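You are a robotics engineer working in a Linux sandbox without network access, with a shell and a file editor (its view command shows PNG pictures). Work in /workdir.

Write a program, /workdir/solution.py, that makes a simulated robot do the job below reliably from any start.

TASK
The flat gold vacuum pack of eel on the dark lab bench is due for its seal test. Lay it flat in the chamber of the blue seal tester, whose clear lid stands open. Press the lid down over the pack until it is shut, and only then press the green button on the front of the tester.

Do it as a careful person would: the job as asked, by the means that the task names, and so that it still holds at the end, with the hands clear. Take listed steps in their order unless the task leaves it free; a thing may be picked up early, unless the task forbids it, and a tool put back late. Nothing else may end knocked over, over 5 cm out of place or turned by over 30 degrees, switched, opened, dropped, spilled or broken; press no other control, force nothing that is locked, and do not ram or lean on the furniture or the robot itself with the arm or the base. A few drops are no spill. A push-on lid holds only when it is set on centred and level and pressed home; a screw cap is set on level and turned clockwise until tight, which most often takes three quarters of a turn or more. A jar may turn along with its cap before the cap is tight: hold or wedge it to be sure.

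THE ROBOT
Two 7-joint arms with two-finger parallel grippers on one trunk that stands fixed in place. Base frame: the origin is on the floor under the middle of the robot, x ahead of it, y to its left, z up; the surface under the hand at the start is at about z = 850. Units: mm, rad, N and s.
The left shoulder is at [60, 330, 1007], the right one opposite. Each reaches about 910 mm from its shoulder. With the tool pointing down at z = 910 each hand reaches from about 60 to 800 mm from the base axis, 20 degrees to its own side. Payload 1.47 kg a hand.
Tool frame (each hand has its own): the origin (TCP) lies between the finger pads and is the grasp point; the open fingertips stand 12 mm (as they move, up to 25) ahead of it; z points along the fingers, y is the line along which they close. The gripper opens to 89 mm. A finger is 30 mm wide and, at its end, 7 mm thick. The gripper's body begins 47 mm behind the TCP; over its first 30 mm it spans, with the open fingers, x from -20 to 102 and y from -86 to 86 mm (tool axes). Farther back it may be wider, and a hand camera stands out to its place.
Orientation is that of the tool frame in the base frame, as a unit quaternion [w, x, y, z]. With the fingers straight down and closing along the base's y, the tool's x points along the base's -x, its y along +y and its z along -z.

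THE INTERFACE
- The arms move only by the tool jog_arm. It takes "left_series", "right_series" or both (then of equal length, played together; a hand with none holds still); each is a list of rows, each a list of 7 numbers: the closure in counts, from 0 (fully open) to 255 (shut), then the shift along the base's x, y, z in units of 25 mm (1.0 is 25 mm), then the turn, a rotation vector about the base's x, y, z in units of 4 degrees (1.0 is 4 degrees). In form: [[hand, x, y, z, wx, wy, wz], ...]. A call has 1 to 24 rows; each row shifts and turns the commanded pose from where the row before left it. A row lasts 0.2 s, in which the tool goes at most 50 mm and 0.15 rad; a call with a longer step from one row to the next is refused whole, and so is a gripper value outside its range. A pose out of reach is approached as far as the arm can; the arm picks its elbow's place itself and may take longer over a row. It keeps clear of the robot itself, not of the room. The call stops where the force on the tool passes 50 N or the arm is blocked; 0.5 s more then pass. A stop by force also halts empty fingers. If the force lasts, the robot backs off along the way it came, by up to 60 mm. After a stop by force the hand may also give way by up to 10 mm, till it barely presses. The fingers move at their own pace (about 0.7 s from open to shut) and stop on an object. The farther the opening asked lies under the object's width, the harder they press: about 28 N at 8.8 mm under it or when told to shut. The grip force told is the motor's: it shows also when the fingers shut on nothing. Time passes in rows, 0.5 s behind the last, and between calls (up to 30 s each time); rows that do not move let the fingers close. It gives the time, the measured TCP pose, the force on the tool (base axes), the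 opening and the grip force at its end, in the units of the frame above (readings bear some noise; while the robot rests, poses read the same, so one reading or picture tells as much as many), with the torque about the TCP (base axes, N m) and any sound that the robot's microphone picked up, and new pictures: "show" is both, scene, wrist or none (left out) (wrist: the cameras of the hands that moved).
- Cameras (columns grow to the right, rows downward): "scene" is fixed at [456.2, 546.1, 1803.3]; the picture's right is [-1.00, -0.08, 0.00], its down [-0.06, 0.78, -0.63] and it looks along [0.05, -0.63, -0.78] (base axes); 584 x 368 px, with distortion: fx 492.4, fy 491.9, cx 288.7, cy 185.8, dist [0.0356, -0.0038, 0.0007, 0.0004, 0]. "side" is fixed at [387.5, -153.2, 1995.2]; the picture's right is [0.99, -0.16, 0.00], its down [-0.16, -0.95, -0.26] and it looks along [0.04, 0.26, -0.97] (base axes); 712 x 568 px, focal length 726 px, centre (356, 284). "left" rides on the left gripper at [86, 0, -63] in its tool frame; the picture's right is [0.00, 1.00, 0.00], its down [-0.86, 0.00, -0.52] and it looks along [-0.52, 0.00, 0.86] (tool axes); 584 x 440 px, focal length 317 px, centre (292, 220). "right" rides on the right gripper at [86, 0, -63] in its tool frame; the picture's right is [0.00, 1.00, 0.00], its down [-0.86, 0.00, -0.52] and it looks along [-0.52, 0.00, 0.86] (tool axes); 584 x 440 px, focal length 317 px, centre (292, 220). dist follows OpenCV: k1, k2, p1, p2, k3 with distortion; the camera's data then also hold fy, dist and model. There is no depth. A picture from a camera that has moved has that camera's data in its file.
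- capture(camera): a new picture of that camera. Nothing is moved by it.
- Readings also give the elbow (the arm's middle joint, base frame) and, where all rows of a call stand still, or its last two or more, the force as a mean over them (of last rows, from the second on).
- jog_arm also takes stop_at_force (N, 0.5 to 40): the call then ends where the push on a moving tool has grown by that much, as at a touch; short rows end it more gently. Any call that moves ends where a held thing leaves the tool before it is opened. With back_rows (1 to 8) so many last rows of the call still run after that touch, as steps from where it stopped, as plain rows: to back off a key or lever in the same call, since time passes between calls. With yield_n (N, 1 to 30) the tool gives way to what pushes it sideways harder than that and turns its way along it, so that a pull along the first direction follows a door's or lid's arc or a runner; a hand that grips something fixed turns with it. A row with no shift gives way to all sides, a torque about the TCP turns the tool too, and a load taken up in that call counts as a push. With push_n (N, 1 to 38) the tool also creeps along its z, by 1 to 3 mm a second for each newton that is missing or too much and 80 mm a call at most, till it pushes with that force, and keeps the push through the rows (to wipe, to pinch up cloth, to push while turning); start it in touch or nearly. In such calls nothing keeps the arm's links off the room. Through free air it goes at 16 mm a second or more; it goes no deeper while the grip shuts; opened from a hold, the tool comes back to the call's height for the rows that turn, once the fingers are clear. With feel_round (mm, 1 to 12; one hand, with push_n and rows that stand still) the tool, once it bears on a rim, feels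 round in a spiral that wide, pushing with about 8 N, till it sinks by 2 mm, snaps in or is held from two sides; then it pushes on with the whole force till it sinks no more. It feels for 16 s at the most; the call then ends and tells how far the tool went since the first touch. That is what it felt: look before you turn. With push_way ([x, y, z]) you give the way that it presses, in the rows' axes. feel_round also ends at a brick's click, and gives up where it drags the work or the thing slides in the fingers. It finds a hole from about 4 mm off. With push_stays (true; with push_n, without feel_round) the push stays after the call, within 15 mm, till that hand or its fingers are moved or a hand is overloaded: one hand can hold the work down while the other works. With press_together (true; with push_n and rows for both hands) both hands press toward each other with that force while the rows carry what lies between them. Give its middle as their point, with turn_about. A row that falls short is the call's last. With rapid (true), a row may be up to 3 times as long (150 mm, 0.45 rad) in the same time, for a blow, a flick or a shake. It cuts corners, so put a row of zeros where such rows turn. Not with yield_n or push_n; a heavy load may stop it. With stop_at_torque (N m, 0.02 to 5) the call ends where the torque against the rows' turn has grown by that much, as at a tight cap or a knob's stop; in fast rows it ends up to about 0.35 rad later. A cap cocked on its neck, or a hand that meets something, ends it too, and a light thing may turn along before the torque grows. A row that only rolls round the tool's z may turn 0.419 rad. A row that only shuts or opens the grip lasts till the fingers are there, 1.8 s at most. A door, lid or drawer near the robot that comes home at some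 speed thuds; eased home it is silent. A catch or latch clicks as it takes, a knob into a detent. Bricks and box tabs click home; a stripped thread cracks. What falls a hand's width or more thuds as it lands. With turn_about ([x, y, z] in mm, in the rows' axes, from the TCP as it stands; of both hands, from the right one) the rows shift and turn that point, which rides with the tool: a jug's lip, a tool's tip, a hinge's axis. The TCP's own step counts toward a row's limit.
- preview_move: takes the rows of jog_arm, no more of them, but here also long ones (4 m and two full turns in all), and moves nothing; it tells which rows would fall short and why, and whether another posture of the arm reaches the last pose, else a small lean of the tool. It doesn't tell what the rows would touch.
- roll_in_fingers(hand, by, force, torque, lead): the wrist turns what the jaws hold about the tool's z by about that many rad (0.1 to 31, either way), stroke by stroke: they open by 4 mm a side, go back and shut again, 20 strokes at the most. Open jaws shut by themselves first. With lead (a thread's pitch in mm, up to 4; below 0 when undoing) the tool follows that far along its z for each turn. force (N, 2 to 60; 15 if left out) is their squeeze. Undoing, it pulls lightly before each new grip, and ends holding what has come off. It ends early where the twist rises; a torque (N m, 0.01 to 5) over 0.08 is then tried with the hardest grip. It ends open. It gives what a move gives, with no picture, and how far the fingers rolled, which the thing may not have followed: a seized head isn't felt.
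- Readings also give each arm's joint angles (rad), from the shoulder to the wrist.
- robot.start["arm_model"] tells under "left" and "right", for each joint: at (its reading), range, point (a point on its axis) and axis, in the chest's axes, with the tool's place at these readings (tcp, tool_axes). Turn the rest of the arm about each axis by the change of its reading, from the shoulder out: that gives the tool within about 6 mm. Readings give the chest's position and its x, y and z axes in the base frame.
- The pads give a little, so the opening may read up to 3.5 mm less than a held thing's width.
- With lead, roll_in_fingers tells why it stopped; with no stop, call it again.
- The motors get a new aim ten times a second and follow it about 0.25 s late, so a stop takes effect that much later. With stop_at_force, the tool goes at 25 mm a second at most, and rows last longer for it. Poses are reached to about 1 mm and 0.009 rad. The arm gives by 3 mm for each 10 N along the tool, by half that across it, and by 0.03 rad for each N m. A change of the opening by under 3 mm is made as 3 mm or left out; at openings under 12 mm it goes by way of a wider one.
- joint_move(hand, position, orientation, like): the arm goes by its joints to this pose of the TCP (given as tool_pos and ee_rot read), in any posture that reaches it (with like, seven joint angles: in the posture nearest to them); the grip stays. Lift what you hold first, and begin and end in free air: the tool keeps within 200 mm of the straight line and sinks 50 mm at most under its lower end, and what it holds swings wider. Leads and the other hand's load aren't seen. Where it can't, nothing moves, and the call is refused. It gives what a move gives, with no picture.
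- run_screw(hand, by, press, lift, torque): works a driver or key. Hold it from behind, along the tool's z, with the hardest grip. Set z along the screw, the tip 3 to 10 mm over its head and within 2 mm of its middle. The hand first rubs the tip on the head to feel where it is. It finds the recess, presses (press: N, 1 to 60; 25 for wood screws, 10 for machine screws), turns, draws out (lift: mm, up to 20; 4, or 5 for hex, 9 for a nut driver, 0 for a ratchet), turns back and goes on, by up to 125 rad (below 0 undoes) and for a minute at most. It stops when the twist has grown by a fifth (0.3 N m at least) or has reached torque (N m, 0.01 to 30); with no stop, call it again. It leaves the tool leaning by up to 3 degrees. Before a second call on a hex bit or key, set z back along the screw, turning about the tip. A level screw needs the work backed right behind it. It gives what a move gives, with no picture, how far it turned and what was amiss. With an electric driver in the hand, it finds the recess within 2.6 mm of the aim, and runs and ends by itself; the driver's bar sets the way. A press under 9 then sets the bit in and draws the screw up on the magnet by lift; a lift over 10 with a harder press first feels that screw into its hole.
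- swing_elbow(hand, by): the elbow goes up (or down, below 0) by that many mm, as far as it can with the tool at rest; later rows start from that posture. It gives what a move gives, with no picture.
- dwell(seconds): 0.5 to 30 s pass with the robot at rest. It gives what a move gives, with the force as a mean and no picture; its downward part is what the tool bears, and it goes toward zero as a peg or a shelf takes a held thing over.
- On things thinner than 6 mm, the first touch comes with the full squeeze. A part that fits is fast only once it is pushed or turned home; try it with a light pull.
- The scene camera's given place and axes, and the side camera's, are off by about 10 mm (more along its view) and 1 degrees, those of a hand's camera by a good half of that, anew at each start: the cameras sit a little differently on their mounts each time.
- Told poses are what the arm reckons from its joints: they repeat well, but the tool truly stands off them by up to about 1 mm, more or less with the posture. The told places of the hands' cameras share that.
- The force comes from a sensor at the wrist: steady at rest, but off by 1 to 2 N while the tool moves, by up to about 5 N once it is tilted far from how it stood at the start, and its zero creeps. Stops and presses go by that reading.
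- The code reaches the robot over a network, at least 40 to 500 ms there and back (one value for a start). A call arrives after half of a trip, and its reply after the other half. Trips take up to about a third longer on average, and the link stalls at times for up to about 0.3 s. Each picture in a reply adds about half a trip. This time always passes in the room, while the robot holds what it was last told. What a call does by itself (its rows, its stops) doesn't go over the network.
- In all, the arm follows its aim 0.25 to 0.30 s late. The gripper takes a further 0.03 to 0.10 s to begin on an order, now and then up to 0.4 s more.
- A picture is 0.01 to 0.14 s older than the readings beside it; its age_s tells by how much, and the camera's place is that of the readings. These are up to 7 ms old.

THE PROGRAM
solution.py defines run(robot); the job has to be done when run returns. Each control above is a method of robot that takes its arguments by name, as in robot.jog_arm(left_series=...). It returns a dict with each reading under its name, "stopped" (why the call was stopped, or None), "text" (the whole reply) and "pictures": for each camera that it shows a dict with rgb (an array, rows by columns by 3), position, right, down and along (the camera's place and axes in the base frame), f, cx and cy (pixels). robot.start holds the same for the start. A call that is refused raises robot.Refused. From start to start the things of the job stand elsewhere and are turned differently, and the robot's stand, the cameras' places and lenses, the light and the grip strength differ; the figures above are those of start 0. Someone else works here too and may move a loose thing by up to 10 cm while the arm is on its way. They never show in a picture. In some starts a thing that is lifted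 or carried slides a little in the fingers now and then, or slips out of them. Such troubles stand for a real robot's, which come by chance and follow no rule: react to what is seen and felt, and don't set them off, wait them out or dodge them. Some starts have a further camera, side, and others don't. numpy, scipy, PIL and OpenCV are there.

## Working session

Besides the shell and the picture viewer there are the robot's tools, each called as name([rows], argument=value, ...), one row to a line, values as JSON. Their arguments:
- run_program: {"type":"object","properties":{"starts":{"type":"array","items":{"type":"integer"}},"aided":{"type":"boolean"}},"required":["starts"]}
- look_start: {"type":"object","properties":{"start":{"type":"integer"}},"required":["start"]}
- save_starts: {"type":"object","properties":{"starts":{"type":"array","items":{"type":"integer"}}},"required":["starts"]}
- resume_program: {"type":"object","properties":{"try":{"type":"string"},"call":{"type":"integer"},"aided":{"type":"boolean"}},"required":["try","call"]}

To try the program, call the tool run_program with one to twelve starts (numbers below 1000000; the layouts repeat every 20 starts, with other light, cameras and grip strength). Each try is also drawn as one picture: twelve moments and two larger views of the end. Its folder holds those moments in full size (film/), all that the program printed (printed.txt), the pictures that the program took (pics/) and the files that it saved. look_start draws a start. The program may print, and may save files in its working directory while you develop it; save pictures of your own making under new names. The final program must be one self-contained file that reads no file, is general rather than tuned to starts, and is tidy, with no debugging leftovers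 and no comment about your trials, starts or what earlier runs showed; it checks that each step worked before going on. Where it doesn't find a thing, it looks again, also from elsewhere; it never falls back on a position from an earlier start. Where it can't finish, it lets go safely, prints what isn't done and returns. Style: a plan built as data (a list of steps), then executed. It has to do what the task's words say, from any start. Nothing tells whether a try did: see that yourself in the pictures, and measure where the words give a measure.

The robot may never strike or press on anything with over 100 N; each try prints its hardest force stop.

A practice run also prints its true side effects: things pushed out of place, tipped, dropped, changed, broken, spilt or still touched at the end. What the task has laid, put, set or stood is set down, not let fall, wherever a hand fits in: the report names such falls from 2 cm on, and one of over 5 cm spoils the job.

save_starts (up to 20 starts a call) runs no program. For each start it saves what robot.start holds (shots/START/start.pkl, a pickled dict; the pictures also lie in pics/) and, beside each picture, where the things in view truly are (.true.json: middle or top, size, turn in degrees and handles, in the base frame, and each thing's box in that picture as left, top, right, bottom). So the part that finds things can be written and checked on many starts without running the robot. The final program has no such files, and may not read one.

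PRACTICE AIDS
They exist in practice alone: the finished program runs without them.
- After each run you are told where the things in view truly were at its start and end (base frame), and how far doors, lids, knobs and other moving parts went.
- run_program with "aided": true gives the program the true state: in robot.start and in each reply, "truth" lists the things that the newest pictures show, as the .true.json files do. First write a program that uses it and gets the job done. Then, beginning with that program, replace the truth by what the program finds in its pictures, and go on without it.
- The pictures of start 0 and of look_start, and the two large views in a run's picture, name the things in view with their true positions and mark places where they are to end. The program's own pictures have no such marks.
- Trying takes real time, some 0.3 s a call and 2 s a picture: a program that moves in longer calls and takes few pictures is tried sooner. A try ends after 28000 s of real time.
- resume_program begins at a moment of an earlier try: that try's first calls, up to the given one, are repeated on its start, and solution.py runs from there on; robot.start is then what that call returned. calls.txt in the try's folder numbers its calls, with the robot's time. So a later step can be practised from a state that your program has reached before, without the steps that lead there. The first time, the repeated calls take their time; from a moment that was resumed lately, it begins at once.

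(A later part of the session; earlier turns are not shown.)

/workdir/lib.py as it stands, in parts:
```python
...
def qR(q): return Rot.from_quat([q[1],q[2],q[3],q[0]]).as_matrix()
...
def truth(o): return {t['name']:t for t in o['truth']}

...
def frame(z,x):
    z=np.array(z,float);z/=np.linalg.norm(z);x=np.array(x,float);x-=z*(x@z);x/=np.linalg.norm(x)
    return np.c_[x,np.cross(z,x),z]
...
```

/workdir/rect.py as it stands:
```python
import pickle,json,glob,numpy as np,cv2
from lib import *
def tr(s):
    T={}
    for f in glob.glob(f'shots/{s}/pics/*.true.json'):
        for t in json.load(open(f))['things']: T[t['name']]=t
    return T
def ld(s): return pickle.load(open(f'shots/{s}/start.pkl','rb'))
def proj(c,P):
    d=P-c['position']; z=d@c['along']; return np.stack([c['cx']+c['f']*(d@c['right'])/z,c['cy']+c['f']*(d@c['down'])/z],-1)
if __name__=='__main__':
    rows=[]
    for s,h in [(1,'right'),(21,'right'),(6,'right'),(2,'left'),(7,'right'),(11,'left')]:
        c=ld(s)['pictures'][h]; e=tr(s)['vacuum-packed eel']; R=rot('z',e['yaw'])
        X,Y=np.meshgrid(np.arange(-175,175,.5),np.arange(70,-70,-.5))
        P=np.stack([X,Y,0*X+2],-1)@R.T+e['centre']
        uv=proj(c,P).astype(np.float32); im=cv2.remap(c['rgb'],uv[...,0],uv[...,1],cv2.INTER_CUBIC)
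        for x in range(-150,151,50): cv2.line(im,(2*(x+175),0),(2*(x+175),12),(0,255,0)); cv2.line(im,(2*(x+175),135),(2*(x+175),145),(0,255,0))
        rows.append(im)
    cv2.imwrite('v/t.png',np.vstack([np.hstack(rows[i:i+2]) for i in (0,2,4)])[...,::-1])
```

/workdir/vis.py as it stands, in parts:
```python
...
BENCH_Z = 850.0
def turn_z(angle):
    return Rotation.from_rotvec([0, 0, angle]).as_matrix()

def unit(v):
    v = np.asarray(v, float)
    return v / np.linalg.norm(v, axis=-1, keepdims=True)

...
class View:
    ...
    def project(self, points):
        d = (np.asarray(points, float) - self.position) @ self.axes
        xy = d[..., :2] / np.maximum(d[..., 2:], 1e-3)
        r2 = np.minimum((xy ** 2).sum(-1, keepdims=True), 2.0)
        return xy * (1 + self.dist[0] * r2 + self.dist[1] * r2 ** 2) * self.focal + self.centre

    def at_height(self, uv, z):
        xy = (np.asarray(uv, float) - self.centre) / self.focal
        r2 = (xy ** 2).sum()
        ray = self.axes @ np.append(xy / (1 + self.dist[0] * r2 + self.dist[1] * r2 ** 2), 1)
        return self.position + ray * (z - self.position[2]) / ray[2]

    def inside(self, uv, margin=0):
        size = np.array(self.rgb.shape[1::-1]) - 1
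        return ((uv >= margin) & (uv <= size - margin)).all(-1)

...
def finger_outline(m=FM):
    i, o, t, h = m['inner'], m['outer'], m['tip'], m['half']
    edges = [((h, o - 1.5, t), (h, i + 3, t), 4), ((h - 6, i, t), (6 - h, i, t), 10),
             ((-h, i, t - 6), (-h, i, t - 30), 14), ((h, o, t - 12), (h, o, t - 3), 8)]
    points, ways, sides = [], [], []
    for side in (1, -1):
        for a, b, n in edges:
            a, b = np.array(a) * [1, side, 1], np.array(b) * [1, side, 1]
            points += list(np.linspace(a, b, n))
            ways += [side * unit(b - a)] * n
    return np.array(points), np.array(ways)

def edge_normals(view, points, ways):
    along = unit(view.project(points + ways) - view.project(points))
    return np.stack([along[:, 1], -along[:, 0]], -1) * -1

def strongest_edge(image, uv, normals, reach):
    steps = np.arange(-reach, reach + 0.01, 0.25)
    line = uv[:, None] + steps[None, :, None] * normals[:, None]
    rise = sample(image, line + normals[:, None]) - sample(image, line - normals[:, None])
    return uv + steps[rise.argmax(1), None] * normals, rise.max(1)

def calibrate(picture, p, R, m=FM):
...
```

View /workdir/v/t.png

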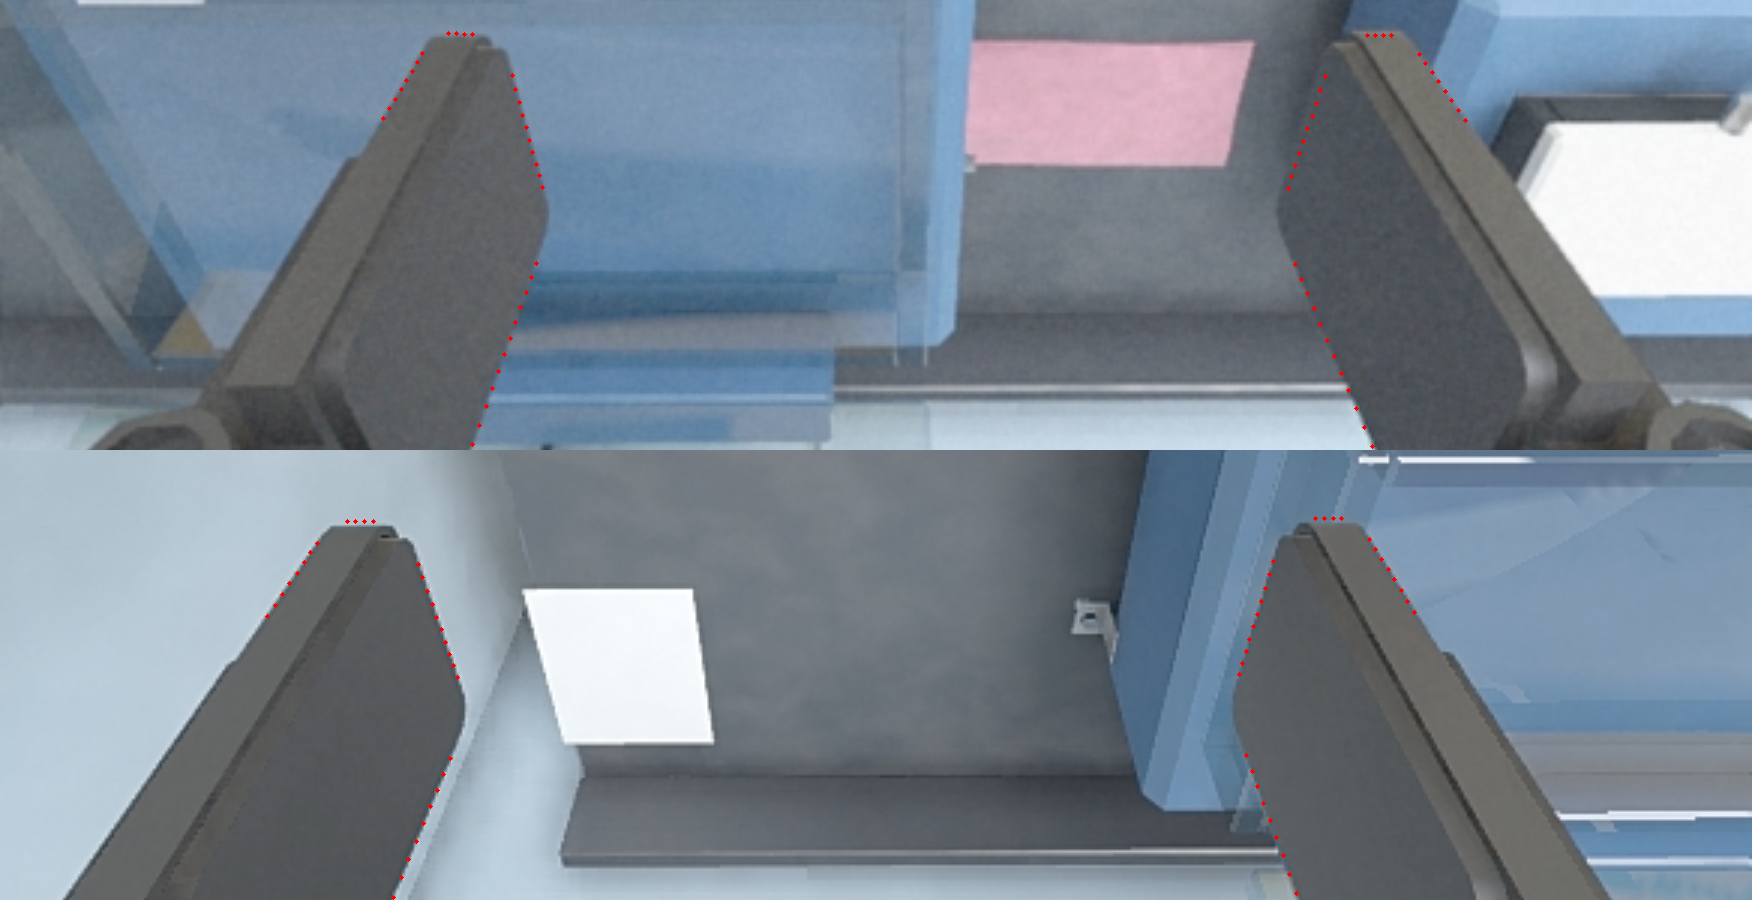

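```bash
cd /workdir; sed -i 's/edges = \[((h, o - 1.5, t), (h, i + 3, t), 4)/edges = [((h, o - 1.5, t - .5), (h, i + 3, t - .5), 6)/' vis.py; cat >> vis.py <<'E'

PACK_HALF = np.array([150.0, 52.0])
EEL_HALF_WIDTH = np.array([[-141, 25], [-100, 31], [-55, 34], [0, 31], [20, 29], [50, 20], [105, 6]], float)

def colour_maps(rgb):
    r, g, b = cv2.split(cv2.GaussianBlur(rgb.astype(np.float32), (0, 0), 1.0))
    total = r + g + b + 20
    return (r - g) / total, (g - b) / total

def ramp(v, lo, hi):
    return np.clip((v - lo) / (hi - lo), 0, 1)

def pack_template(yaw, cell):
    g = np.arange(-44, 45) * cell
    s, t = np.moveaxis(np.stack(np.meshgrid(g, g, indexing="ij"), -1) @ turn_z(yaw)[:2, :2], -1, 0)
    body = np.interp(s, *EEL_HALF_WIDTH.T, left=-9, right=-9)
    label = (s < -64) & (np.abs(t) < 28)
    eel = (np.abs(t) < body - 3) & ~label
    within = (np.abs(s) < PACK_HALF[0]) & (np.abs(t) < PACK_HALF[1])
    flange = within & (np.abs(t) > body + 3) & (s > -141) & (np.abs(s - 128) > 7)
    ring = ~within & (np.abs(s) < PACK_HALF[0] + 12) & (np.abs(t) < PACK_HALF[1] + 12)
    eel, flange, ring = (m / m.sum() for m in (eel, flange, ring))
    return np.dstack([eel - flange - ring / 2, flange - eel - ring / 2]).astype(np.float32) / 2

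def match_pack(view, z, cell=4.0):
    warm, yellow = colour_maps(view.rgb)
    brown = ramp(warm - yellow, 0.0, 0.05) * ramp(yellow, -0.025, 0.0) * ramp(warm, 0.03, 0.08)
    gold = ramp(yellow, 0.04, 0.10) * ramp(yellow - warm, -0.01, 0.04)
    xs, ys = np.arange(0, 1000, cell), np.arange(-760, 760, cell)
    ground = np.stack(np.meshgrid(xs, ys, [z + 9], indexing="ij"), -1)[:, :, 0]
    uv = view.project(ground).astype(np.float32)
    top = cv2.remap(np.dstack([brown, gold]).astype(np.float32), uv[..., 0], uv[..., 1], cv2.INTER_LINEAR)
    best = (-1, None)
    for yaw in np.radians(np.arange(0, 360, 5)):
        _, score, _, (j, i) = cv2.minMaxLoc(cv2.matchTemplate(top, pack_template(yaw, cell), cv2.TM_CCORR))
        if score > best[0]:
            best = (score, np.array([xs[i + 44], ys[j + 44], yaw]))
    return best

def place(pose, local, z=0.0):
    return np.asarray(local, float) @ turn_z(pose[2]).T + [pose[0], pose[1], z]

def fit_outline(view, image, pose, z, local, ways, reaches, floor, usable=None):
    start = pose
    prior = np.array([20.0, 20.0, 0.2])
    for reach in reaches:
        points = place(pose, local, z)
        uv, normals = view.project(points), edge_normals(view, points, ways @ turn_z(pose[2]).T)
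        scale = view.focal[0] / np.linalg.norm(points - view.position, axis=1).mean()
        seen = view.inside(uv, 4) & (True if usable is None else usable(uv))
        found, rise = strongest_edge(image, uv, normals, max(2.0, reach * scale))
        good = seen & (rise > floor)
        def offsets(x):
            return ((view.project(place(x, local, z)) - found) * normals).sum(1) / scale
        pose = least_squares(lambda x: np.r_[offsets(x)[good], (x - start) / prior], pose,
                             loss="cauchy", f_scale=max(1.0, reach / 4), x_scale=prior).x
    return pose, good & (np.abs(offsets(pose)) < 2.0), seen

def pack_outline():
    corners = np.array([[1, 1, 0], [1, -1, 0], [-1, -1, 0], [-1, 1, 0]]) * np.append(PACK_HALF, 0)
    points, ways = [], []
    for a, b in zip(corners, np.roll(corners, -1, 0)):
        n = int(np.linalg.norm(b - a) / 6)
        points += list(np.linspace(a, b, n + 2)[1:-1])
        ways += [unit(b - a)] * n
    return np.array(points), np.array(ways)

def find_pack(view, z=BENCH_Z):
    score, pose = match_pack(view, z)
    rgb = cv2.GaussianBlur(view.rgb.astype(np.float32), (0, 0), 1.0)
    fine, good, seen = fit_outline(view, rgb @ np.float32([0.5, 0.5, -1]), pose, z + 1.5, *pack_outline(), (12, 5, 2), 6)
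    return score, pose, fine, good.sum(), seen.sum()

def blobs(mask, least):
    _, _, stats, centres = cv2.connectedComponentsWithStats(
        cv2.morphologyEx(mask.astype(np.uint8), cv2.MORPH_CLOSE, np.ones((3, 3), np.uint8)))
    return [(c, s[4]) for c, s in zip(centres[1:], stats[1:]) if s[4] >= least]

BUTTON = np.array([-157.0, -140.0, 925.0]); SWITCH = np.array([-159.0, 150.0, 913.0])
def controls(view):
    warm, yellow = colour_maps(view.rgb)
    out = []
    for mask, z, size in (((warm < -0.10) & (yellow > 0.05), BUTTON[2], (8, 36)), ((warm > 0.28) & (yellow < 0.12), SWITCH[2], (14, 50))):
        found = []
        for uv, area in blobs(mask, 12):
            p = view.at_height(uv, z)
            d = np.sqrt(area) * ((p - view.position) @ view.axes[:, 2]) / view.focal[0]
            if size[0] < d < size[1]:
                found.append((p, d))
        out.append(found)
    return out
E
cat > t_pack.py <<'E'
from rect import *
import vis,time
t=time.time(); E=[];B=[];S=[]
for s in range(40):
    d=ld(s); T=tr(s); e=T['vacuum-packed eel']; tp=np.r_[e['centre'][:2],np.radians(e['yaw'])]; C=np.array(T['seal tester chamber']['top'])*[1,1,0]
    line=f'{s:2d}'
    for h in ['left','right','side','scene']:
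        pic=d['pictures'][h]; m=np.zeros(6)
        if h in('left','right'): m,q,off,sc=vis.calibrate(pic,np.array(d[h+'_tool_pos']),qR(d[h+'_ee_rot']))
        v=vis.View(pic,m); sc,p,f,g,n=vis.find_pack(v)
        df=lambda p:np.r_[p[:2]-tp[:2],(np.degrees(p[2]-tp[2])+180)%360-180]
        line+=' |%s %.2f %5.1f %5.1f %5.1f %3d/%3d'%(h[:2],sc,*np.clip(df(f),-99,99),g,n) if sc>0.12 else ' |%s %.2f'%(h[:2],sc)+' '*26
        if h in('left','right'):
            G,Rr=vis.controls(v)
            for p,dd in G:
                if np.linalg.norm(p-C-vis.BUTTON)<25: B.append(np.r_[p-C-vis.BUTTON,dd,h=='left'])
            for p,dd in Rr:
                if np.linalg.norm(p-C-vis.SWITCH)<25: S.append(np.r_[p-C-vis.SWITCH,dd])
    print(line)
B=np.array(B);S=np.array(S)
for A in (B[B[:,4]==1],B[B[:,4]==0],S): print(len(A),A.mean(0),A.std(0),np.abs(A).max(0))
print(time.time()-t)
E
python3 t_pack.py
```

```text
 0 |le 0.47   1.4  -0.5   0.7  67/ 71 |ri 0.79   3.2   6.2  -0.6 107/120 |si 0.84   4.3   7.3   0.6 132/134 |sc 0.78 -10.4  -1.3   0.3 126/134
 1 |le 0.16 -18.1  99.0  -3.9  21/130 |ri 0.78   1.6  -2.3   0.4 122/134 |si 0.86   0.6  12.7   0.7 123/134 |sc 0.79  -1.7  12.8  -0.4 122/134
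 2 |le 0.77   3.6  -0.3  -0.5 131/134 |ri 0.14 -56.0 -99.0 -93.3  13/117 |si 0.82   4.9 -16.1  -0.6 130/134 |sc 0.73 -14.0 -13.8  -0.7 108/134
 3 |le 0.14  61.0  99.0 -55.8  18/134 |ri 0.78  -3.4  -0.6  -0.6 132/134 |si 0.85  13.9   5.9  -0.9 131/134 |sc 0.53 -23.9  13.2  -0.6 109/134
 4 |le 0.15  45.7  99.0 -95.8  22/134 |ri 0.82  -3.4  -1.7  -0.4 130/134 |si 0.91  -1.7   9.0  -0.3 131/134 |sc 0.71 -24.2   2.1  -1.2  74/134
 5 |le 0.18  99.0  99.0  23.5  19/134 |ri 0.84   0.4   2.8   0.4 130/134 |si 0.84   6.0  -0.8  -0.3 109/134 |sc 0.65   8.1 -18.8   1.2 116/134
 6 |le 0.46   6.9  -1.3   0.2  46/ 65 |ri 0.79   1.7  -2.9   0.2 116/122 |si 0.82   6.8  -5.6  -0.0 110/134 |sc 0.83   0.4  -0.5   0.0 128/134
 7 |le 0.17  85.7  99.0  99.0  27/134 |ri 0.84  -0.2   1.5   0.6 133/134 |si 0.89  11.7  -8.9   0.8 130/134 |sc 0.50 -21.1 -26.6  -2.1  66/134
 8 |le 0.62  -0.6   0.2  -0.1  75/ 80 |ri 0.76   4.5  -1.6  -0.3 109/112 |si 0.84  10.7   3.5   0.5 119/134 |sc 0.56  17.9  13.0   0.5  99/134
 9 |le 0.63   4.2   3.7   0.3  74/ 79 |ri 0.59   0.1 -16.9   0.7  59/ 88 |si 0.81   0.7   4.7  -0.2 107/134 |sc 0.70 -24.1  19.5  -0.5 117/134
10 |le 0.50  23.9  49.3   0.1  50/ 82 |ri 0.24   5.1   7.4   0.4  38/ 47 |si 0.84  -3.2  -1.1   0.5 118/134 |sc 0.70 -27.0 -18.9  -0.5 104/134
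11 |le 0.76   3.8  -2.4  -0.1 131/134 |ri 0.16 -54.0 -99.0 -99.0  18/117 |si 0.86  17.3   2.0   0.1 109/134 |sc 0.76   9.2  -6.7   0.1 112/134
12 |le 0.36  29.6  65.4 -99.0  50/ 88 |ri 0.84   3.7  -0.8   0.3 131/134 |si 0.79   7.2   0.4   0.2 115/134 |sc 0.69  -6.1  -5.9   0.1  70/134
13 |le 0.25   9.3  99.0 -99.0  31/ 84 |ri 0.84   3.0  -0.3   0.2 131/134 |si 0.89  -4.5  -7.6   0.2 115/134 |sc 0.77  -2.4   1.5   0.3 129/134
14 |le 0.39 -15.9  70.0  -0.7  45/ 84 |ri 0.74   5.0   0.3  -0.4 124/127 |si 0.89  -2.8  -2.4  -0.9 129/134 |sc 0.53  -9.3   9.6  -0.1 118/134
15 |le 0.16  99.0  99.0 -99.0  21/134 |ri 0.79   0.5   0.9   0.5 129/134 |si 0.80  18.9  -8.2   0.6  79/134 |sc 0.68  24.0   9.1   1.4  90/134
16 |le 0.16 -99.0  99.0  89.8  50/ 62 |ri 0.74   4.3   9.1  -1.3 112/116 |si 0.79  -3.4  -3.1  -0.2 130/134 |sc 0.71  23.0   1.3  -0.6 115/134
17 |le 0.16 -99.0  99.0 -78.0  49/ 63 |ri 0.82   0.1   2.6   0.5 131/134 |si 0.75  -0.8  -0.5  -0.1 122/134 |sc 0.59  -4.8  12.5   0.6  76/134
18 |le 0.33  33.5  65.0 -99.0  39/ 86 |ri 0.86  -1.3   1.3   0.3 116/120 |si 0.80   5.2   1.3  -0.0 111/134 |sc 0.69 -33.4 -19.4   0.6 112/134
19 |le 0.85  -1.4  -2.5  -0.3 131/134 |ri 0.17   3.6  -2.6   0.1  33/ 38 |si 0.90  -5.5  -5.8  -0.8 133/134 |sc 0.78  -6.1 -20.7  -0.3 116/134
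20 |le 0.49  -1.8   3.6  -0.0  58/ 71 |ri 0.68  -2.2   6.7   0.1  93/104 |si 0.74  -3.8  -0.7  -0.6 128/134 |sc 0.57 -16.4  -4.0   0.2  92/134
21 |le 0.14 -15.9  99.0  -5.0  20/126 |ri 0.75   3.1   0.1   0.4 125/134 |si 0.77   1.2  -2.1   0.5 110/134 |sc 0.74  28.6  14.3   0.1 102/134
22 |le 0.73  -3.0  -4.2  -0.8 131/134 |ri 0.14 -52.0 -99.0 -93.1  13/117 |si 0.79  -0.7   9.5  -0.4 131/134 |sc 0.68  15.4 -14.8   0.3  98/134
23 |le 0.17  60.7  99.0 -55.9  17/134 |ri 0.82   2.7  -4.3  -0.9 130/134 |si 0.86  -0.1  -4.6  -0.8 131/134 |sc 0.62   1.6   0.9  -1.6  84/134
24 |le 0.17  40.1  99.0 -95.3  23/134 |ri 0.77  -0.1  -0.2  -0.3 131/134 |si 0.90  -0.5  -2.1   0.1 120/134 |sc 0.46 -53.1  15.4  99.0  54/134
25 |le 0.18  99.0  99.0  23.1  20/134 |ri 0.76  -3.6  -0.5   0.1 126/134 |si 0.84 -13.0   4.7  -0.5 124/134 |sc 0.75 -15.3   4.6   0.2 130/134
26 |le 0.38  -2.1   5.8   0.6  58/ 60 |ri 0.76  -4.5  -0.3   0.8 123/124 |si 0.64  10.2  -3.9   0.5 133/134 |sc 0.81  -8.2  11.8   0.6 111/134
27 |le 0.14  82.5  99.0  99.0  20/134 |ri 0.85  -1.2  -6.3   0.1 131/134 |si 0.80  -2.7 -18.0   0.2 115/134 |sc 0.73 -19.8  -9.4   0.2 130/134
28 |le 0.65   2.2   5.4   0.5  71/ 79 |ri 0.71   0.2  -0.1   0.0 107/108 |si 0.76   5.2 -12.9   0.2 118/134 |sc 0.64  -6.4  14.0   1.2  87/134
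29 |le 0.19   4.7   3.7   0.5  33/ 34 |ri 0.49   1.8 -29.0  -0.1  56/ 88 |si 0.71   4.9  -1.7   0.4 132/134 |sc 0.85   1.3   0.9  -1.5 111/134
30 |le 0.72   0.9   1.8   0.5 107/112 |ri 0.21  -4.2  -3.1   0.6  39/ 42 |si 0.84  -2.6  16.6   1.0 131/134 |sc 0.56  -2.1  -0.6   1.6  67/134
31 |le 0.75   4.2  -3.3  -0.3 129/134 |ri 0.17 -62.0 -99.0 -99.0  20/117 |si 0.86  -1.7   7.2  -0.4 125/134 |sc 0.75  -5.6   5.3   1.1 100/134
32 |le 0.39  33.9  73.2 -99.0  46/ 88 |ri 0.84   1.0  -1.6   0.0 130/134 |si 0.82  -1.2   1.1  -0.3 108/134 |sc 0.79  -3.6  21.8  -0.0 129/134
33 |le 0.26   6.2  99.0 -99.0  35/ 85 |ri 0.83   0.8  -3.0  -0.2 130/134 |si 0.91 -12.3  14.1  -0.3 116/134 |sc 0.76  -1.0  16.3   0.0 104/134
34 |le 0.39  -9.2  49.7  -0.5  45/ 78 |ri 0.76   1.9   1.1  -0.4 118/123 |si 0.83  -6.9  -2.1  -0.2 126/134 |sc 0.72  -2.9   6.6   0.1 100/134
35 |le 0.13  99.0  99.0 -99.0  23/134 |ri 0.65   0.9   1.0   0.7 130/134 |si 0.83 -15.0   1.4   0.1 130/134 |sc 0.43 -17.4  27.0   0.5  66/134
36 |le 0.16 -99.0  99.0  89.2  48/ 61 |ri 0.70  -2.1  -1.3  -0.3 110/113 |si 0.79   6.2  -7.1  -0.3 130/134 |sc 0.60  -0.5   3.2  -1.3  94/134
37 |le 0.16 -99.0  99.0 -78.0  52/ 64 |ri 0.84   5.7   0.8   0.7 131/134 |si 0.82  12.5 -13.4   0.2 115/134 |sc 0.31 -50.6  41.7   0.7  68/134
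38 |le 0.33  39.1  70.7 -99.0  35/ 90 |ri 0.89   1.0  -1.0   0.1 119/122 |si 0.83  -7.4   8.8  -0.1 106/134 |sc 0.88  46.7   7.9  -0.4 108/134
39 |le 0.85   3.4   2.9   0.1 131/134 |ri 0.16   0.4  -0.4   0.3  33/ 37 |si 0.85  -0.7   9.4  -0.4 117/134 |sc 0.72   6.2 -11.9  -1.7  68/134
32 [ 0.3   1.4   0.   19.74  1.  ] [3.26 5.15 0.   2.4  0.  ] [ 9.61 13.33  0.   22.03  1.  ]
40 [ 0.14  0.18  0.   20.01  0.  ] [3.15 4.39 0.   0.56 0.  ] [ 6.55 12.08  0.   21.58  0.  ]
40 [-2.36  0.86  0.   29.34] [2.52 2.19 0.   0.85] [ 7.63  5.76  0.   31.19]
77.95481276512146
```

```bash
cd /workdir; cat > mot.py <<'E'
import numpy as np
from scipy.spatial.transform import Rotation
from vis import turn_z, unit
DOWN = np.diag([1.0, -1.0, -1.0])
UP = np.array([0.0, 0.0, 1.0])
OPEN = 88.7
class Failed(Exception): pass
def wrap(a): return (a + np.pi) % (2 * np.pi) - np.pi
def spin(v): return Rotation.from_rotvec(v).as_matrix()
def tool(heading, swing=(0, 0, 0)): return spin(swing) @ turn_z(heading) @ DOWN
def split(R):
    axis = np.cross(-UP, R[:, 2])
    size = np.linalg.norm(axis)
    swing = axis / max(size, 1e-9) * np.arctan2(size, -R[2, 2])
    flat = spin(swing).T @ R
    return np.arctan2(flat[1, 0], flat[0, 0]), swing

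class Arm:
    def __init__(self, robot, hand):
        self.robot, self.hand, self.reply = robot, hand, robot.start
        model = robot.start["arm_model"][hand]
        chest = np.array(robot.start["chest axes"], float).T
        self.shoulder = chest @ model["point"][1] + robot.start["chest position"]
        self.sense = np.sign(model["axis"][0][2])
        self.gap = OPEN
        self.p, self.R = self.measured()
    def read(self, name): return np.array(self.reply[f"{self.hand}_{name}"], float)
    def measured(self):
        w, x, y, z = self.read("ee_rot")
        return self.read("tool_pos"), Rotation.from_quat([x, y, z, w]).as_matrix()
    def bearing(self, p): return np.arctan2(p[1] - self.shoulder[1], p[0] - self.shoulder[0])
    def route(self, p, R, step, turn):
        (h0, s0), (h1, s1) = split(self.R), split(R)
        wound = self.bearing(self.p) - self.sense * self.read("joint angles")[6]
        h0 = wound + wrap(h0 - wound)
        h1 = self.bearing(p) + wrap(h1 - self.bearing(p))
        n = int(max(np.linalg.norm(p - self.p) / step, np.hypot(h1 - h0, np.linalg.norm(s1 - s0)) / turn)) + 1
        return [(self.p + (p - self.p) * k, tool(h0 + (h1 - h0) * k, s0 + (s1 - s0) * k)) for k in np.arange(1, n + 1) / n]
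    def follow(self, poses, **options):
        closure = 255 * (1 - self.gap / OPEN)
        for first in range(0, len(poses), 24):
            rows = []
            for p, R in poses[first:first + 24]:
                turn = Rotation.from_matrix(R @ self.R.T).as_rotvec(degrees=True)
                rows.append([float(v) for v in (closure, *(p - self.p) / 25, *turn / 4)])
                self.p, self.R = p, R
            self.reply = self.robot.jog_arm(**{f"{self.hand}_series": rows}, **options)
            if self.reply["stopped"] or np.linalg.norm(self.read("tool_pos") - self.p) > 15:
                self.p, self.R = self.measured()
                return False
        return True
    def move(self, p, R=None, step=40.0, turn=0.12, **options):
        return self.follow(self.route(np.array(p, float), self.R if R is None else R, step, turn), **options)
    def grip(self, gap):
        self.gap = gap
        self.follow([(self.p, self.R)] * 2)
E
cat > solution.py <<'E'
import sys; sys.path.insert(0,'/workdir')
from lib import truth, np
from mot import *
def run(robot):
    r=Arm(robot,'right')
    def pack():
        e=truth(robot.capture(camera='side'))['vacuum-packed eel']; print('   PACK',e['centre'],e['yaw'],e['tilt']); return np.array(e['centre']),np.radians(e['yaw'])
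    def st(n): o=r.reply; print(n,o['right_tool_pos'],o['right_contact_force'],o['right_moment'],o['right_finger_gap'],o['right_gripper_force'],bool(o['stopped']))
    c,y=pack(); ax=turn_z(y)[:,0]
    r.move([c[0],c[1],1000],tool(y)); print(r.read('joint angles'),r.read('elbow'))
    for off in [-100,-70,-45,-20,0,25,50]:
        p=c+ax*off; r.gap=OPEN
        r.move([p[0],p[1],880]); r.move([p[0],p[1],860],step=3,stop_at_force=3); st('touch %d'%off)
        r.move([p[0],p[1],r.read('tool_pos')[2]+5]); r.grip(55); st('  grip')
        if off in(-45,-20,0,25):
            r.move(r.p+[0,0,30],step=10); r.grip(55); st('  up'); pack(); r.move(r.p+[0,0,-30],step=10)
        r.grip(OPEN); r.move(r.p+[0,0,10])
    c,y=pack(); ax=turn_z(y)[:,0]; nx=turn_z(y)[:,1]
    r.move(r.p+[0,0,50]); p=c-ax*15
    r.move([p[0],p[1],910],tool(y+np.pi/2))
    r.move([p[0],p[1],870],step=3,stop_at_force=3); st('top')
    r.move(r.p+[0,0,-3]); st('press')
    r.move(r.p-nx*40,step=8); st('drag'); pack()
    r.move(r.p+ax*30,turn_z(-.26)@r.R,step=8,turn=0.05); st('drag'); pack()
    r.move(r.p+[0,0,150]);print(r.read('joint angles'),r.read('elbow'))
E
```

```text
(no output)
```

run_program(starts=[3], aided=true)

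```text
start 3: the program ran to its end; ended at 110 s after 71 calls; force stops 0; side effects: none; picture: runs/008_start3/film.png
truly, at the start (base frame, mm): vacuum-packed eel middle [455.0, -274.0, 858.0], turned -39.0 degrees; seal tester chamber top [640.0, 50.0, 972.0], turned -90.0 degrees; seal tester lid middle [769.0, 50.0, 1165.0], turned to 96.0 degrees (shut 0.0, open 96.0); seal tester test button middle [482.0, -90.0, 925.0], slid to -0.0 (shut 0.0, open 4.0); seal tester power switch middle [479.0, 200.0, 915.0], turned to 90.0 degrees (shut 0.0, open 90.0); swab reader read button middle [562.0, 540.0, 920.0], slid to -0.0 (shut 0.0, open 4.0)
truly, at the end (base frame, mm): vacuum-packed eel middle [463.0, -333.0, 858.0], turned -52.0 degrees; seal tester chamber top [640.0, 50.0, 972.0], turned -90.0 degrees; seal tester lid middle [769.0, 50.0, 1165.0], turned to 96.0 degrees (shut 0.0, open 96.0); seal tester test button middle [482.0, -90.0, 925.0], slid to -0.0 (shut 0.0, open 4.0); north lab bench sixth unit top drawer middle [529.0, -250.0, 703.0], slid to 0.0 (shut 0.0, open 432.0); seal tester power switch middle [479.0, 200.0, 915.0], turned to 90.0 degrees (shut 0.0, open 90.0); swab reader read button middle [562.0, 540.0, 920.0], slid to -0.0 (shut 0.0, open 4.0)
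truly, parts that move: seal tester lid turns from 0 (shut) to 96 (open) degrees: 96 at the start, 96 to 96 on the way, 96 at the end; seal tester test button slides from 0 (shut) to 4 (open) mm: -0 at the start, -0 to -0 on the way, -0 at the end; seal tester power switch turns from 0 (shut) to 90 (open) degrees: 90 at the start, 90 to 90 on the way, 90 at the end; swab reader read button slides from 0 (shut) to 4 (open) mm: -0 at the start, -0 to -0 on the way, -0 at the end; north lab bench sixth unit top drawer slides from 0 (shut) to 432 (open) mm: 0 at the start, 0 to 0 on the way, 0 at the end
   PACK [455.0, -274.0, 858.0] -39.0 0
[ 0.19 -0.26 -0.05  2.22 -0.01  1.18  0.83] [  37.  -337.  1303.8]
touch -100 [376.9, -213.4, 865.4] [-0.1, -0.1, 0.7] [0.01, 0.0, 0.0] 88.9 0.1 True
  grip [377.2, -210.8, 871.2] [0.2, 0.4, 1.9] [0.05, 0.06, 0.07] 72.8 25.7 False
touch -70 [400.3, -229.4, 865.3] [0.2, 0.0, 0.6] [0.0, 0.02, 0.0] 88.9 0.5 True
  grip [400.7, -229.8, 870.9] [-1.1, -0.4, 3.3] [-0.11, 0.15, -0.03] 73.8 25.8 False
touch -45 [420.2, -246.4, 865.3] [-0.2, -0.1, 0.6] [0.02, 0.04, 0.0] 88.9 0.0 True
  grip [420.1, -245.1, 871.4] [-0.8, -0.2, 5.5] [-0.04, 0.33, -0.06] 72.8 26.4 False
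  up [419.9, -245.4, 900.2] [0.2, 0.0, -1.6] [0.02, 0.06, 0.0] 72.8 25.7 False
   PACK [455.0, -274.0, 887.0] -39.0 0
touch -20 [438.6, -261.2, 865.5] [0.3, -0.2, 0.9] [0.02, 0.05, -0.01] 88.9 0.1 True
  grip [440.4, -260.8, 871.7] [-0.2, -0.1, 4.6] [0.17, 0.07, 0.17] 71.8 25.5 False
  up [440.3, -261.1, 900.2] [0.3, 0.1, -1.6] [-0.02, 0.05, -0.01] 71.8 26.0 False
   PACK [456.0, -274.0, 887.0] -39.0 0
touch 0 [455.6, -273.5, 871.1] [0.2, -0.1, 0.1] [0.0, 0.04, 0.0] 88.9 0.0 True
  grip [459.3, -272.5, 887.4] [1.2, 2.5, 17.3] [-0.87, 0.42, -0.31] 62.6 22.9 False
  up [455.3, -274.2, 896.8] [0.2, -0.1, 0.0] [0.02, 0.04, -0.01] 55.3 0.1 False
   PACK [451.0, -280.0, 858.0] -38.0 0
touch 25 [474.7, -289.9, 871.9] [0.4, 0.1, 0.3] [-0.01, 0.07, 0.0] 88.9 0.2 True
  grip [479.0, -288.7, 889.8] [-0.8, 0.5, 19.0] [-0.27, -0.07, 0.0] 56.3 15.7 False
  up [473.6, -289.6, 901.2] [0.2, -0.1, -0.2] [0.02, 0.05, -0.01] 56.3 0.0 False
   PACK [460.0, -278.0, 858.0] -39.0 0
touch 50 [494.9, -305.5, 875.0] [0.6, -0.1, 0.3] [0.04, 0.02, -0.01] 88.9 0.8 True
  grip [498.4, -303.8, 892.3] [0.8, -0.1, 1.4] [0.01, 0.1, 0.0] 50.0 0.1 True
   PACK [466.0, -283.0, 858.0] -39.0 0
top [454.2, -274.1, 878.5] [0.2, -0.1, 0.2] [0.01, 0.03, -0.01] 88.9 0.0 True
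press [454.5, -274.0, 878.3] [-1.9, -0.9, 5.9] [0.12, 0.17, 0.04] 88.9 0.0 False
drag [430.7, -303.7, 878.3] [1.4, 1.4, 4.7] [0.08, 0.18, -0.05] 89.2 0.1 False
   PACK [443.0, -313.0, 858.0] -39.0 0
drag [452.8, -323.1, 878.2] [-1.1, 0.8, 6.1] [0.03, 0.16, 0.11] 89.2 0.2 False
   PACK [463.0, -333.0, 858.0] -52.0 0
[ 0.18 -0.3  -0.14  2.18 -0.04  1.26 -0.58] [  25.1 -344.  1302.1]
```

```bash
cd /workdir; head -12 $(ls -d runs/* | tail -1)/printed.txt
```

```text
   PACK [455.0, -274.0, 858.0] -39.0 0
[ 0.19 -0.26 -0.05  2.22 -0.01  1.18  0.83] [  37.  -337.  1303.8]
touch -100 [376.9, -213.4, 865.4] [-0.1, -0.1, 0.7] [0.01, 0.0, 0.0] 88.9 0.1 True
  grip [377.2, -210.8, 871.2] [0.2, 0.4, 1.9] [0.05, 0.06, 0.07] 72.8 25.7 False
touch -70 [400.3, -229.4, 865.3] [0.2, 0.0, 0.6] [0.0, 0.02, 0.0] 88.9 0.5 True
  grip [400.7, -229.8, 870.9] [-1.1, -0.4, 3.3] [-0.11, 0.15, -0.03] 73.8 25.8 False
touch -45 [420.2, -246.4, 865.3] [-0.2, -0.1, 0.6] [0.02, 0.04, 0.0] 88.9 0.0 True
  grip [420.1, -245.1, 871.4] [-0.8, -0.2, 5.5] [-0.04, 0.33, -0.06] 72.8 26.4 False
  up [419.9, -245.4, 900.2] [0.2, 0.0, -1.6] [0.02, 0.06, 0.0] 72.8 25.7 False
   PACK [455.0, -274.0, 887.0] -39.0 0
touch -20 [438.6, -261.2, 865.5] [0.3, -0.2, 0.9] [0.02, 0.05, -0.01] 88.9 0.1 True
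  grip [440.4, -260.8, 871.7] [-0.2, -0.1, 4.6] [0.17, 0.07, 0.17] 71.8 25.5 False
```

```bash
cd /workdir; cat > main.py <<'E'
"""Lay the vacuum pack of eel in the seal tester, shut the lid, then press the test button.

Units are mm, rad and N. A "spot" is (x, y, yaw) in the base frame. The tester's spot is the
middle of its chamber, with x pointing to its back; the pack's has x pointing to the eel's tail.
"""
from collections import Counter, namedtuple
from itertools import product

import cv2
import numpy as np
from scipy.ndimage import map_coordinates
from scipy.optimize import least_squares
from scipy.spatial.transform import Rotation

# ---------------------------------------------------------------- the shapes of things

BENCH_Z = 850.0

# The tester, in its own frame.
FLOOR_Z = BENCH_Z + 122
RIM_Z = BENCH_Z + 172
LID_TOP_Z = BENCH_Z + 190
CHAMBER_HALF = np.array([100.0, 180.0])
FRONT_X = -150.0
FREE_STRIP = 130.0                      # how far before the tester the pack's middle may be slid
HINGE = np.array([125.0, 0.0, LID_TOP_Z])
HANDLE = np.array([-278.6, 0.0, -9.2])  # the handle's bar from the hinge, with the lid shut
HANDLE_THICKNESS = 11.5
LID_OPEN = np.radians(96)
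BUTTON = np.array([-157.0, -140.0, BENCH_Z + 75])
BUTTON_FACE = np.array([-162.0, -140.0, BENCH_Z + 75])
SWITCH = np.array([-161.0, 150.0, BENCH_Z + 63])
TESTER_BOXES = np.array([
    [[-150, -222, 0], [170, 222, 122]],      # body
    [[-122, -202, 0], [-100, 202, 172]],     # chamber walls
    [[100, -202, 0], [170, 202, 195]],
    [[-122, -202, 0], [122, -180, 172]],
    [[-122, 180, 0], [122, 202, 172]],
    [[107, -202, 170], [160, 202, 480]],     # open lid
    [[-163, -156, 59], [-150, -124, 91]],    # test button
    [[-177, 126, 38], [-150, 174, 88]],      # power switch
], float) + [0, 0, BENCH_Z]

# The pack, in its own frame. Only the head half of the eel has sides steep enough to pinch.
PACK_HALF = np.array([150.0, 52.0])
PACK_THICKNESS = 16.0
FLANGE_THICKNESS = 2.5
EEL_HALF_WIDTH = np.array([[-141, 25], [-100, 31], [-55, 34], [0, 31], [20, 29], [50, 20], [105, 6]], float)
EEL_GRIP_WIDTH = 72.5
GRIP_STATIONS = (-45.0, -35.0, -58.0, -70.0)
BALANCE_STATION = -30.0

# The hand, in the tool frame.
OPEN = 88.7
HAND_BOXES = np.array([
    [[-15, -58, -33], [15, 58, 0]],          # fingers
    [[-18, -75, -50], [18, 75, -33]],        # knuckles
    [[-20, -86, -90], [20, 86, -50]],
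    [[-40, -55, -250], [45, 55, -47]],       # body and wrist
    [[40, -22, -100], [104, 22, -45]],       # camera
], float)
WRIST_BACK, WRIST_ASIDE = 247.0, 76.0        # the wrist's centre from the TCP
WRIST_REACH = 635.0                          # from the shoulder, with the elbow still bent
WRIST_WIND = np.radians(150)                 # how far the tool may head away from the arm

DOWN = np.diag([1.0, -1.0, -1.0])
UP = np.array([0.0, 0.0, 1.0])
TRAVEL_Z = RIM_Z + 45


class Failed(Exception):
    """A step did not work."""


# ---------------------------------------------------------------- geometry

def unit(v):
    return np.asarray(v, float) / np.linalg.norm(v, axis=-1, keepdims=True)


def wrap(angle):
    return (angle + np.pi) % (2 * np.pi) - np.pi


def spin(rotation_vector):
    return Rotation.from_rotvec(rotation_vector).as_matrix()


def turn_z(angle):
    return spin([0, 0, angle])


def to_base(spot, local, z=0.0):
    return np.asarray(local, float) @ turn_z(spot[2]).T + [spot[0], spot[1], z]


def to_local(spot, points):
    return (np.asarray(points, float) - [spot[0], spot[1], 0]) @ turn_z(spot[2])


def at_z(point, z):
    return np.array([point[0], point[1], z])


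def tool(heading, swing=(0, 0, 0)):
    """Fingers down and camera toward `heading`, then swung about a level axis."""
    return spin(swing) @ turn_z(heading) @ DOWN


def heading_and_swing(R):
    axis = np.cross(-UP, R[:, 2])
    size = np.linalg.norm(axis)
    swing = axis / max(size, 1e-9) * np.arctan2(size, -R[2, 2])
    upright = spin(swing).T @ R
    return np.arctan2(upright[1, 0], upright[0, 0]), swing


def fingertip_reach(gap):
    """How far the fingertips stand ahead of the TCP at this opening."""
    return np.interp(gap, [0, 30, 60, 72, OPEN], [24.5, 24.0, 21.0, 18.3, 12.7])


def box_surface(low, high, spacing=14.0):
    grid = np.array(list(product(*(np.linspace(a, b, int((b - a) / spacing) + 2) for a, b in zip(low, high)))))
    return grid[((grid == low) | (grid == high)).any(1)]


def pack_outline():
    """Points round the pack's edge, and the direction of the edge at each."""
    corners = np.array([[1, 1, 0], [1, -1, 0], [-1, -1, 0], [-1, 1, 0]]) * np.append(PACK_HALF, 0)
    points, ways = [], []
    for a, b in zip(corners, np.roll(corners, -1, 0)):
        count = int(np.linalg.norm(b - a) / 6)
        points += list(np.linspace(a, b, count + 2)[1:-1])
        ways += [unit(b - a)] * count
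    return np.array(points), np.array(ways)


def finger_outline():
    """Points on the open fingers' outline as the hand camera sees it, and their directions."""
    edges = [((15, 50, 12), (15, 47.4, 12), 6), ((9, 44.4, 12.5), (-9, 44.4, 12.5), 10),
             ((-15, 44.4, 6.5), (-15, 44.4, -17.5), 14), ((15, 51.5, 0.5), (15, 51.5, 9.5), 8)]
    points, ways = [], []
    for side, (a, b, count) in product((1, -1), edges):
        a, b = np.multiply(a, [1, side, 1]), np.multiply(b, [1, side, 1])
        points += list(np.linspace(a, b, count))
        ways += [side * unit(b - a)] * count
    return np.array(points), np.array(ways)


HAND_POINTS = np.vstack([box_surface(*box) for box in HAND_BOXES])
PACK_EDGE, PACK_EDGE_WAYS = pack_outline()
FINGER_EDGE, FINGER_EDGE_WAYS = finger_outline()


def clearance(tester, points):
    """The least distance from any of the points to the tester with its lid open."""
    local = to_local(tester, points)[:, None]
    apart = np.maximum(np.maximum(TESTER_BOXES[:, 0] - local, local - TESTER_BOXES[:, 1]), 0)
    return np.sqrt((apart ** 2).sum(-1).min())


def hand_clearance(tester, p, R, rises=(0, 20, 45, 80, 130)):
    """The hand's least distance from the tester on its way straight down to this pose."""
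    return min(clearance(tester, HAND_POINTS @ R.T + p + rise * UP) for rise in rises)


def surface_z(tester, points):
    on_tester = (np.abs(to_local(tester, points)[..., :2]) < [-FRONT_X, TESTER_BOXES[0, 1, 1]]).all(-1)
    return np.where(on_tester, FLOOR_Z, BENCH_Z)


# ---------------------------------------------------------------- seeing

class View:
    """A picture with its camera; `mount` corrects the told place (3 shifts, 3 turns)."""

    def __init__(self, picture, mount=np.zeros(6)):
        axes = np.array([picture["right"], picture["down"], picture["along"]], float).T
        self.rgb = picture["rgb"]
        self.position = picture["position"] + axes @ mount[:3]
        self.axes = axes @ spin(mount[3:])
        self.focal = np.array([picture["f"], picture.get("fy", picture["f"])], float)
        self.centre = np.array([picture["cx"], picture["cy"]], float) - 0.5
        self.radial = picture.get("dist", (0.0, 0.0))[:2]

    def stretch(self, xy):
        r2 = np.minimum((xy ** 2).sum(-1, keepdims=True), 2.0)
        return 1 + self.radial[0] * r2 + self.radial[1] * r2 ** 2

    def project(self, points):
        seen = (points - self.position) @ self.axes
        xy = seen[..., :2] / np.maximum(seen[..., 2:], 1e-3)
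        return xy * self.stretch(xy) * self.focal + self.centre

    def point_at(self, pixel, z):
        xy = (pixel - self.centre) / self.focal
        ray = self.axes @ np.append(xy / self.stretch(xy), 1)
        return self.position + ray * (z - self.position[2]) / ray[2]

    def pixels_per_mm(self, point):
        return self.focal[0] / max((point - self.position) @ self.axes[:, 2], 30.0)

    def shows(self, pixels):
        return ((pixels >= 4) & (pixels < np.array(self.rgb.shape[1::-1]) - 4)).all(-1)

    def edge_normals(self, points, ways):
        along = unit(self.project(points + ways) - self.project(points) + 1e-9)
        return np.stack([-along[:, 1], along[:, 0]], -1)

    def smooth(self):
        return cv2.GaussianBlur(self.rgb.astype(np.float32), (0, 0), 1.0)

    def tints(self):
        """Red over green and green over blue, both as shares of the brightness."""
        r, g, b = cv2.split(self.smooth())
        return (r - g) / (r + g + b + 20), (g - b) / (r + g + b + 20)


def sample(image, pixels):
    return map_coordinates(image, [pixels[..., 1], pixels[..., 0]], order=1, mode="nearest")


def ramp(values, low, high):
    return np.clip((values - low) / (high - low), 0, 1)


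def steepest_rise(image, pixels, normals, reach):
    """Where the image rises most steeply along each normal, and by how much."""
    steps = np.arange(-reach, reach + 0.01, 0.25)
    lines = pixels[:, None] + steps[:, None] * normals[:, None]
    rise = sample(image, lines + normals[:, None]) - sample(image, lines - normals[:, None])
    return pixels + steps[rise.argmax(1), None] * normals, rise.max(1)


def fit_mount(picture, p, R):
    """A hand camera's mounting error from the open fingers' outline, and the share that fits."""
    points, told = FINGER_EDGE @ R.T + p, View(picture)
    normals = told.edge_normals(points, FINGER_EDGE_WAYS @ R.T)
    light = told.smooth() @ np.float32([0.0, 0.3, 0.7])
    level = np.log(light + 10)
    shifts = np.array(list(product(np.arange(-16.0, 17), np.arange(-16.0, 17), np.arange(-24.0, 25, 2))))
    pixels = told.project(points - (shifts @ told.axes.T)[:, None])
    contrast = np.clip(sample(level, pixels + 3 * normals) - sample(level, pixels - 3 * normals), -0.4, 0.4)
    mount = np.append(shifts[contrast.mean(1).argmax()], np.zeros(3))
    spread = np.array([4, 4, 8, 0.007, 0.007, 0.007])

    def misses(trial):
        return ((View(picture, trial).project(points) - found) * normals).sum(1)

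    for reach in (5, 2.5):
        found, rise = steepest_rise(light, View(picture, mount).project(points), normals, reach)
        mount = least_squares(lambda trial: np.append(misses(trial)[rise > 4], trial / spread), mount,
                              loss="soft_l1", f_scale=0.7, x_scale=spread).x
    return mount, np.mean((rise > 4) & (np.abs(misses(mount)) < 1.5))


def pack_template(yaw, grid):
    """Weights for the brown and the gold of a top view: eel within flange within neither."""
    s, t = np.moveaxis(np.stack(np.meshgrid(grid, grid, indexing="ij"), -1) @ turn_z(yaw)[:2, :2], -1, 0)
    body = np.interp(s, *EEL_HALF_WIDTH.T, left=-9, right=-9)
    beyond = np.maximum(np.abs(s) - PACK_HALF[0], np.abs(t) - PACK_HALF[1])
    label, clip = (s < -64) & (np.abs(t) < 28), np.abs(s - 128) < 7
    eel = (np.abs(t) < body - 3) & ~label
    flange = (beyond < 0) & (np.abs(t) > body + 3) & ~label & ~clip
    around = (beyond > 0) & (beyond < 12)
    eel, flange, around = (part / part.sum() for part in (eel, flange, around))
    return np.dstack([eel - flange - around / 2, flange - eel - around / 2]).astype(np.float32) / 2


def match_pack(view, tester, cell=4.0, half=44):
    """The spot on the bench or in the chamber that looks most like the pack, and its score."""
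    red, green = view.tints()
    brown = ramp(red - green, 0.0, 0.05) * ramp(green, -0.025, 0.0) * ramp(red, 0.03, 0.08)
    gold = ramp(green, 0.04, 0.10) * ramp(green - red, -0.01, 0.04)
    xs, ys = np.arange(0, 1000, cell), np.arange(-760, 760, cell)
    ground = np.stack(np.meshgrid(xs, ys, [0.0], indexing="ij"), -1)[:, :, 0]
    ground[..., 2] = surface_z(tester, ground) + PACK_THICKNESS / 2
    pixels = np.clip(view.project(ground), -9, 9999).astype(np.float32)
    top = cv2.remap(np.dstack([brown, gold]), pixels[..., 0], pixels[..., 1], cv2.INTER_LINEAR)
    matches = []
    for yaw in np.radians(np.arange(0, 360, 5)):
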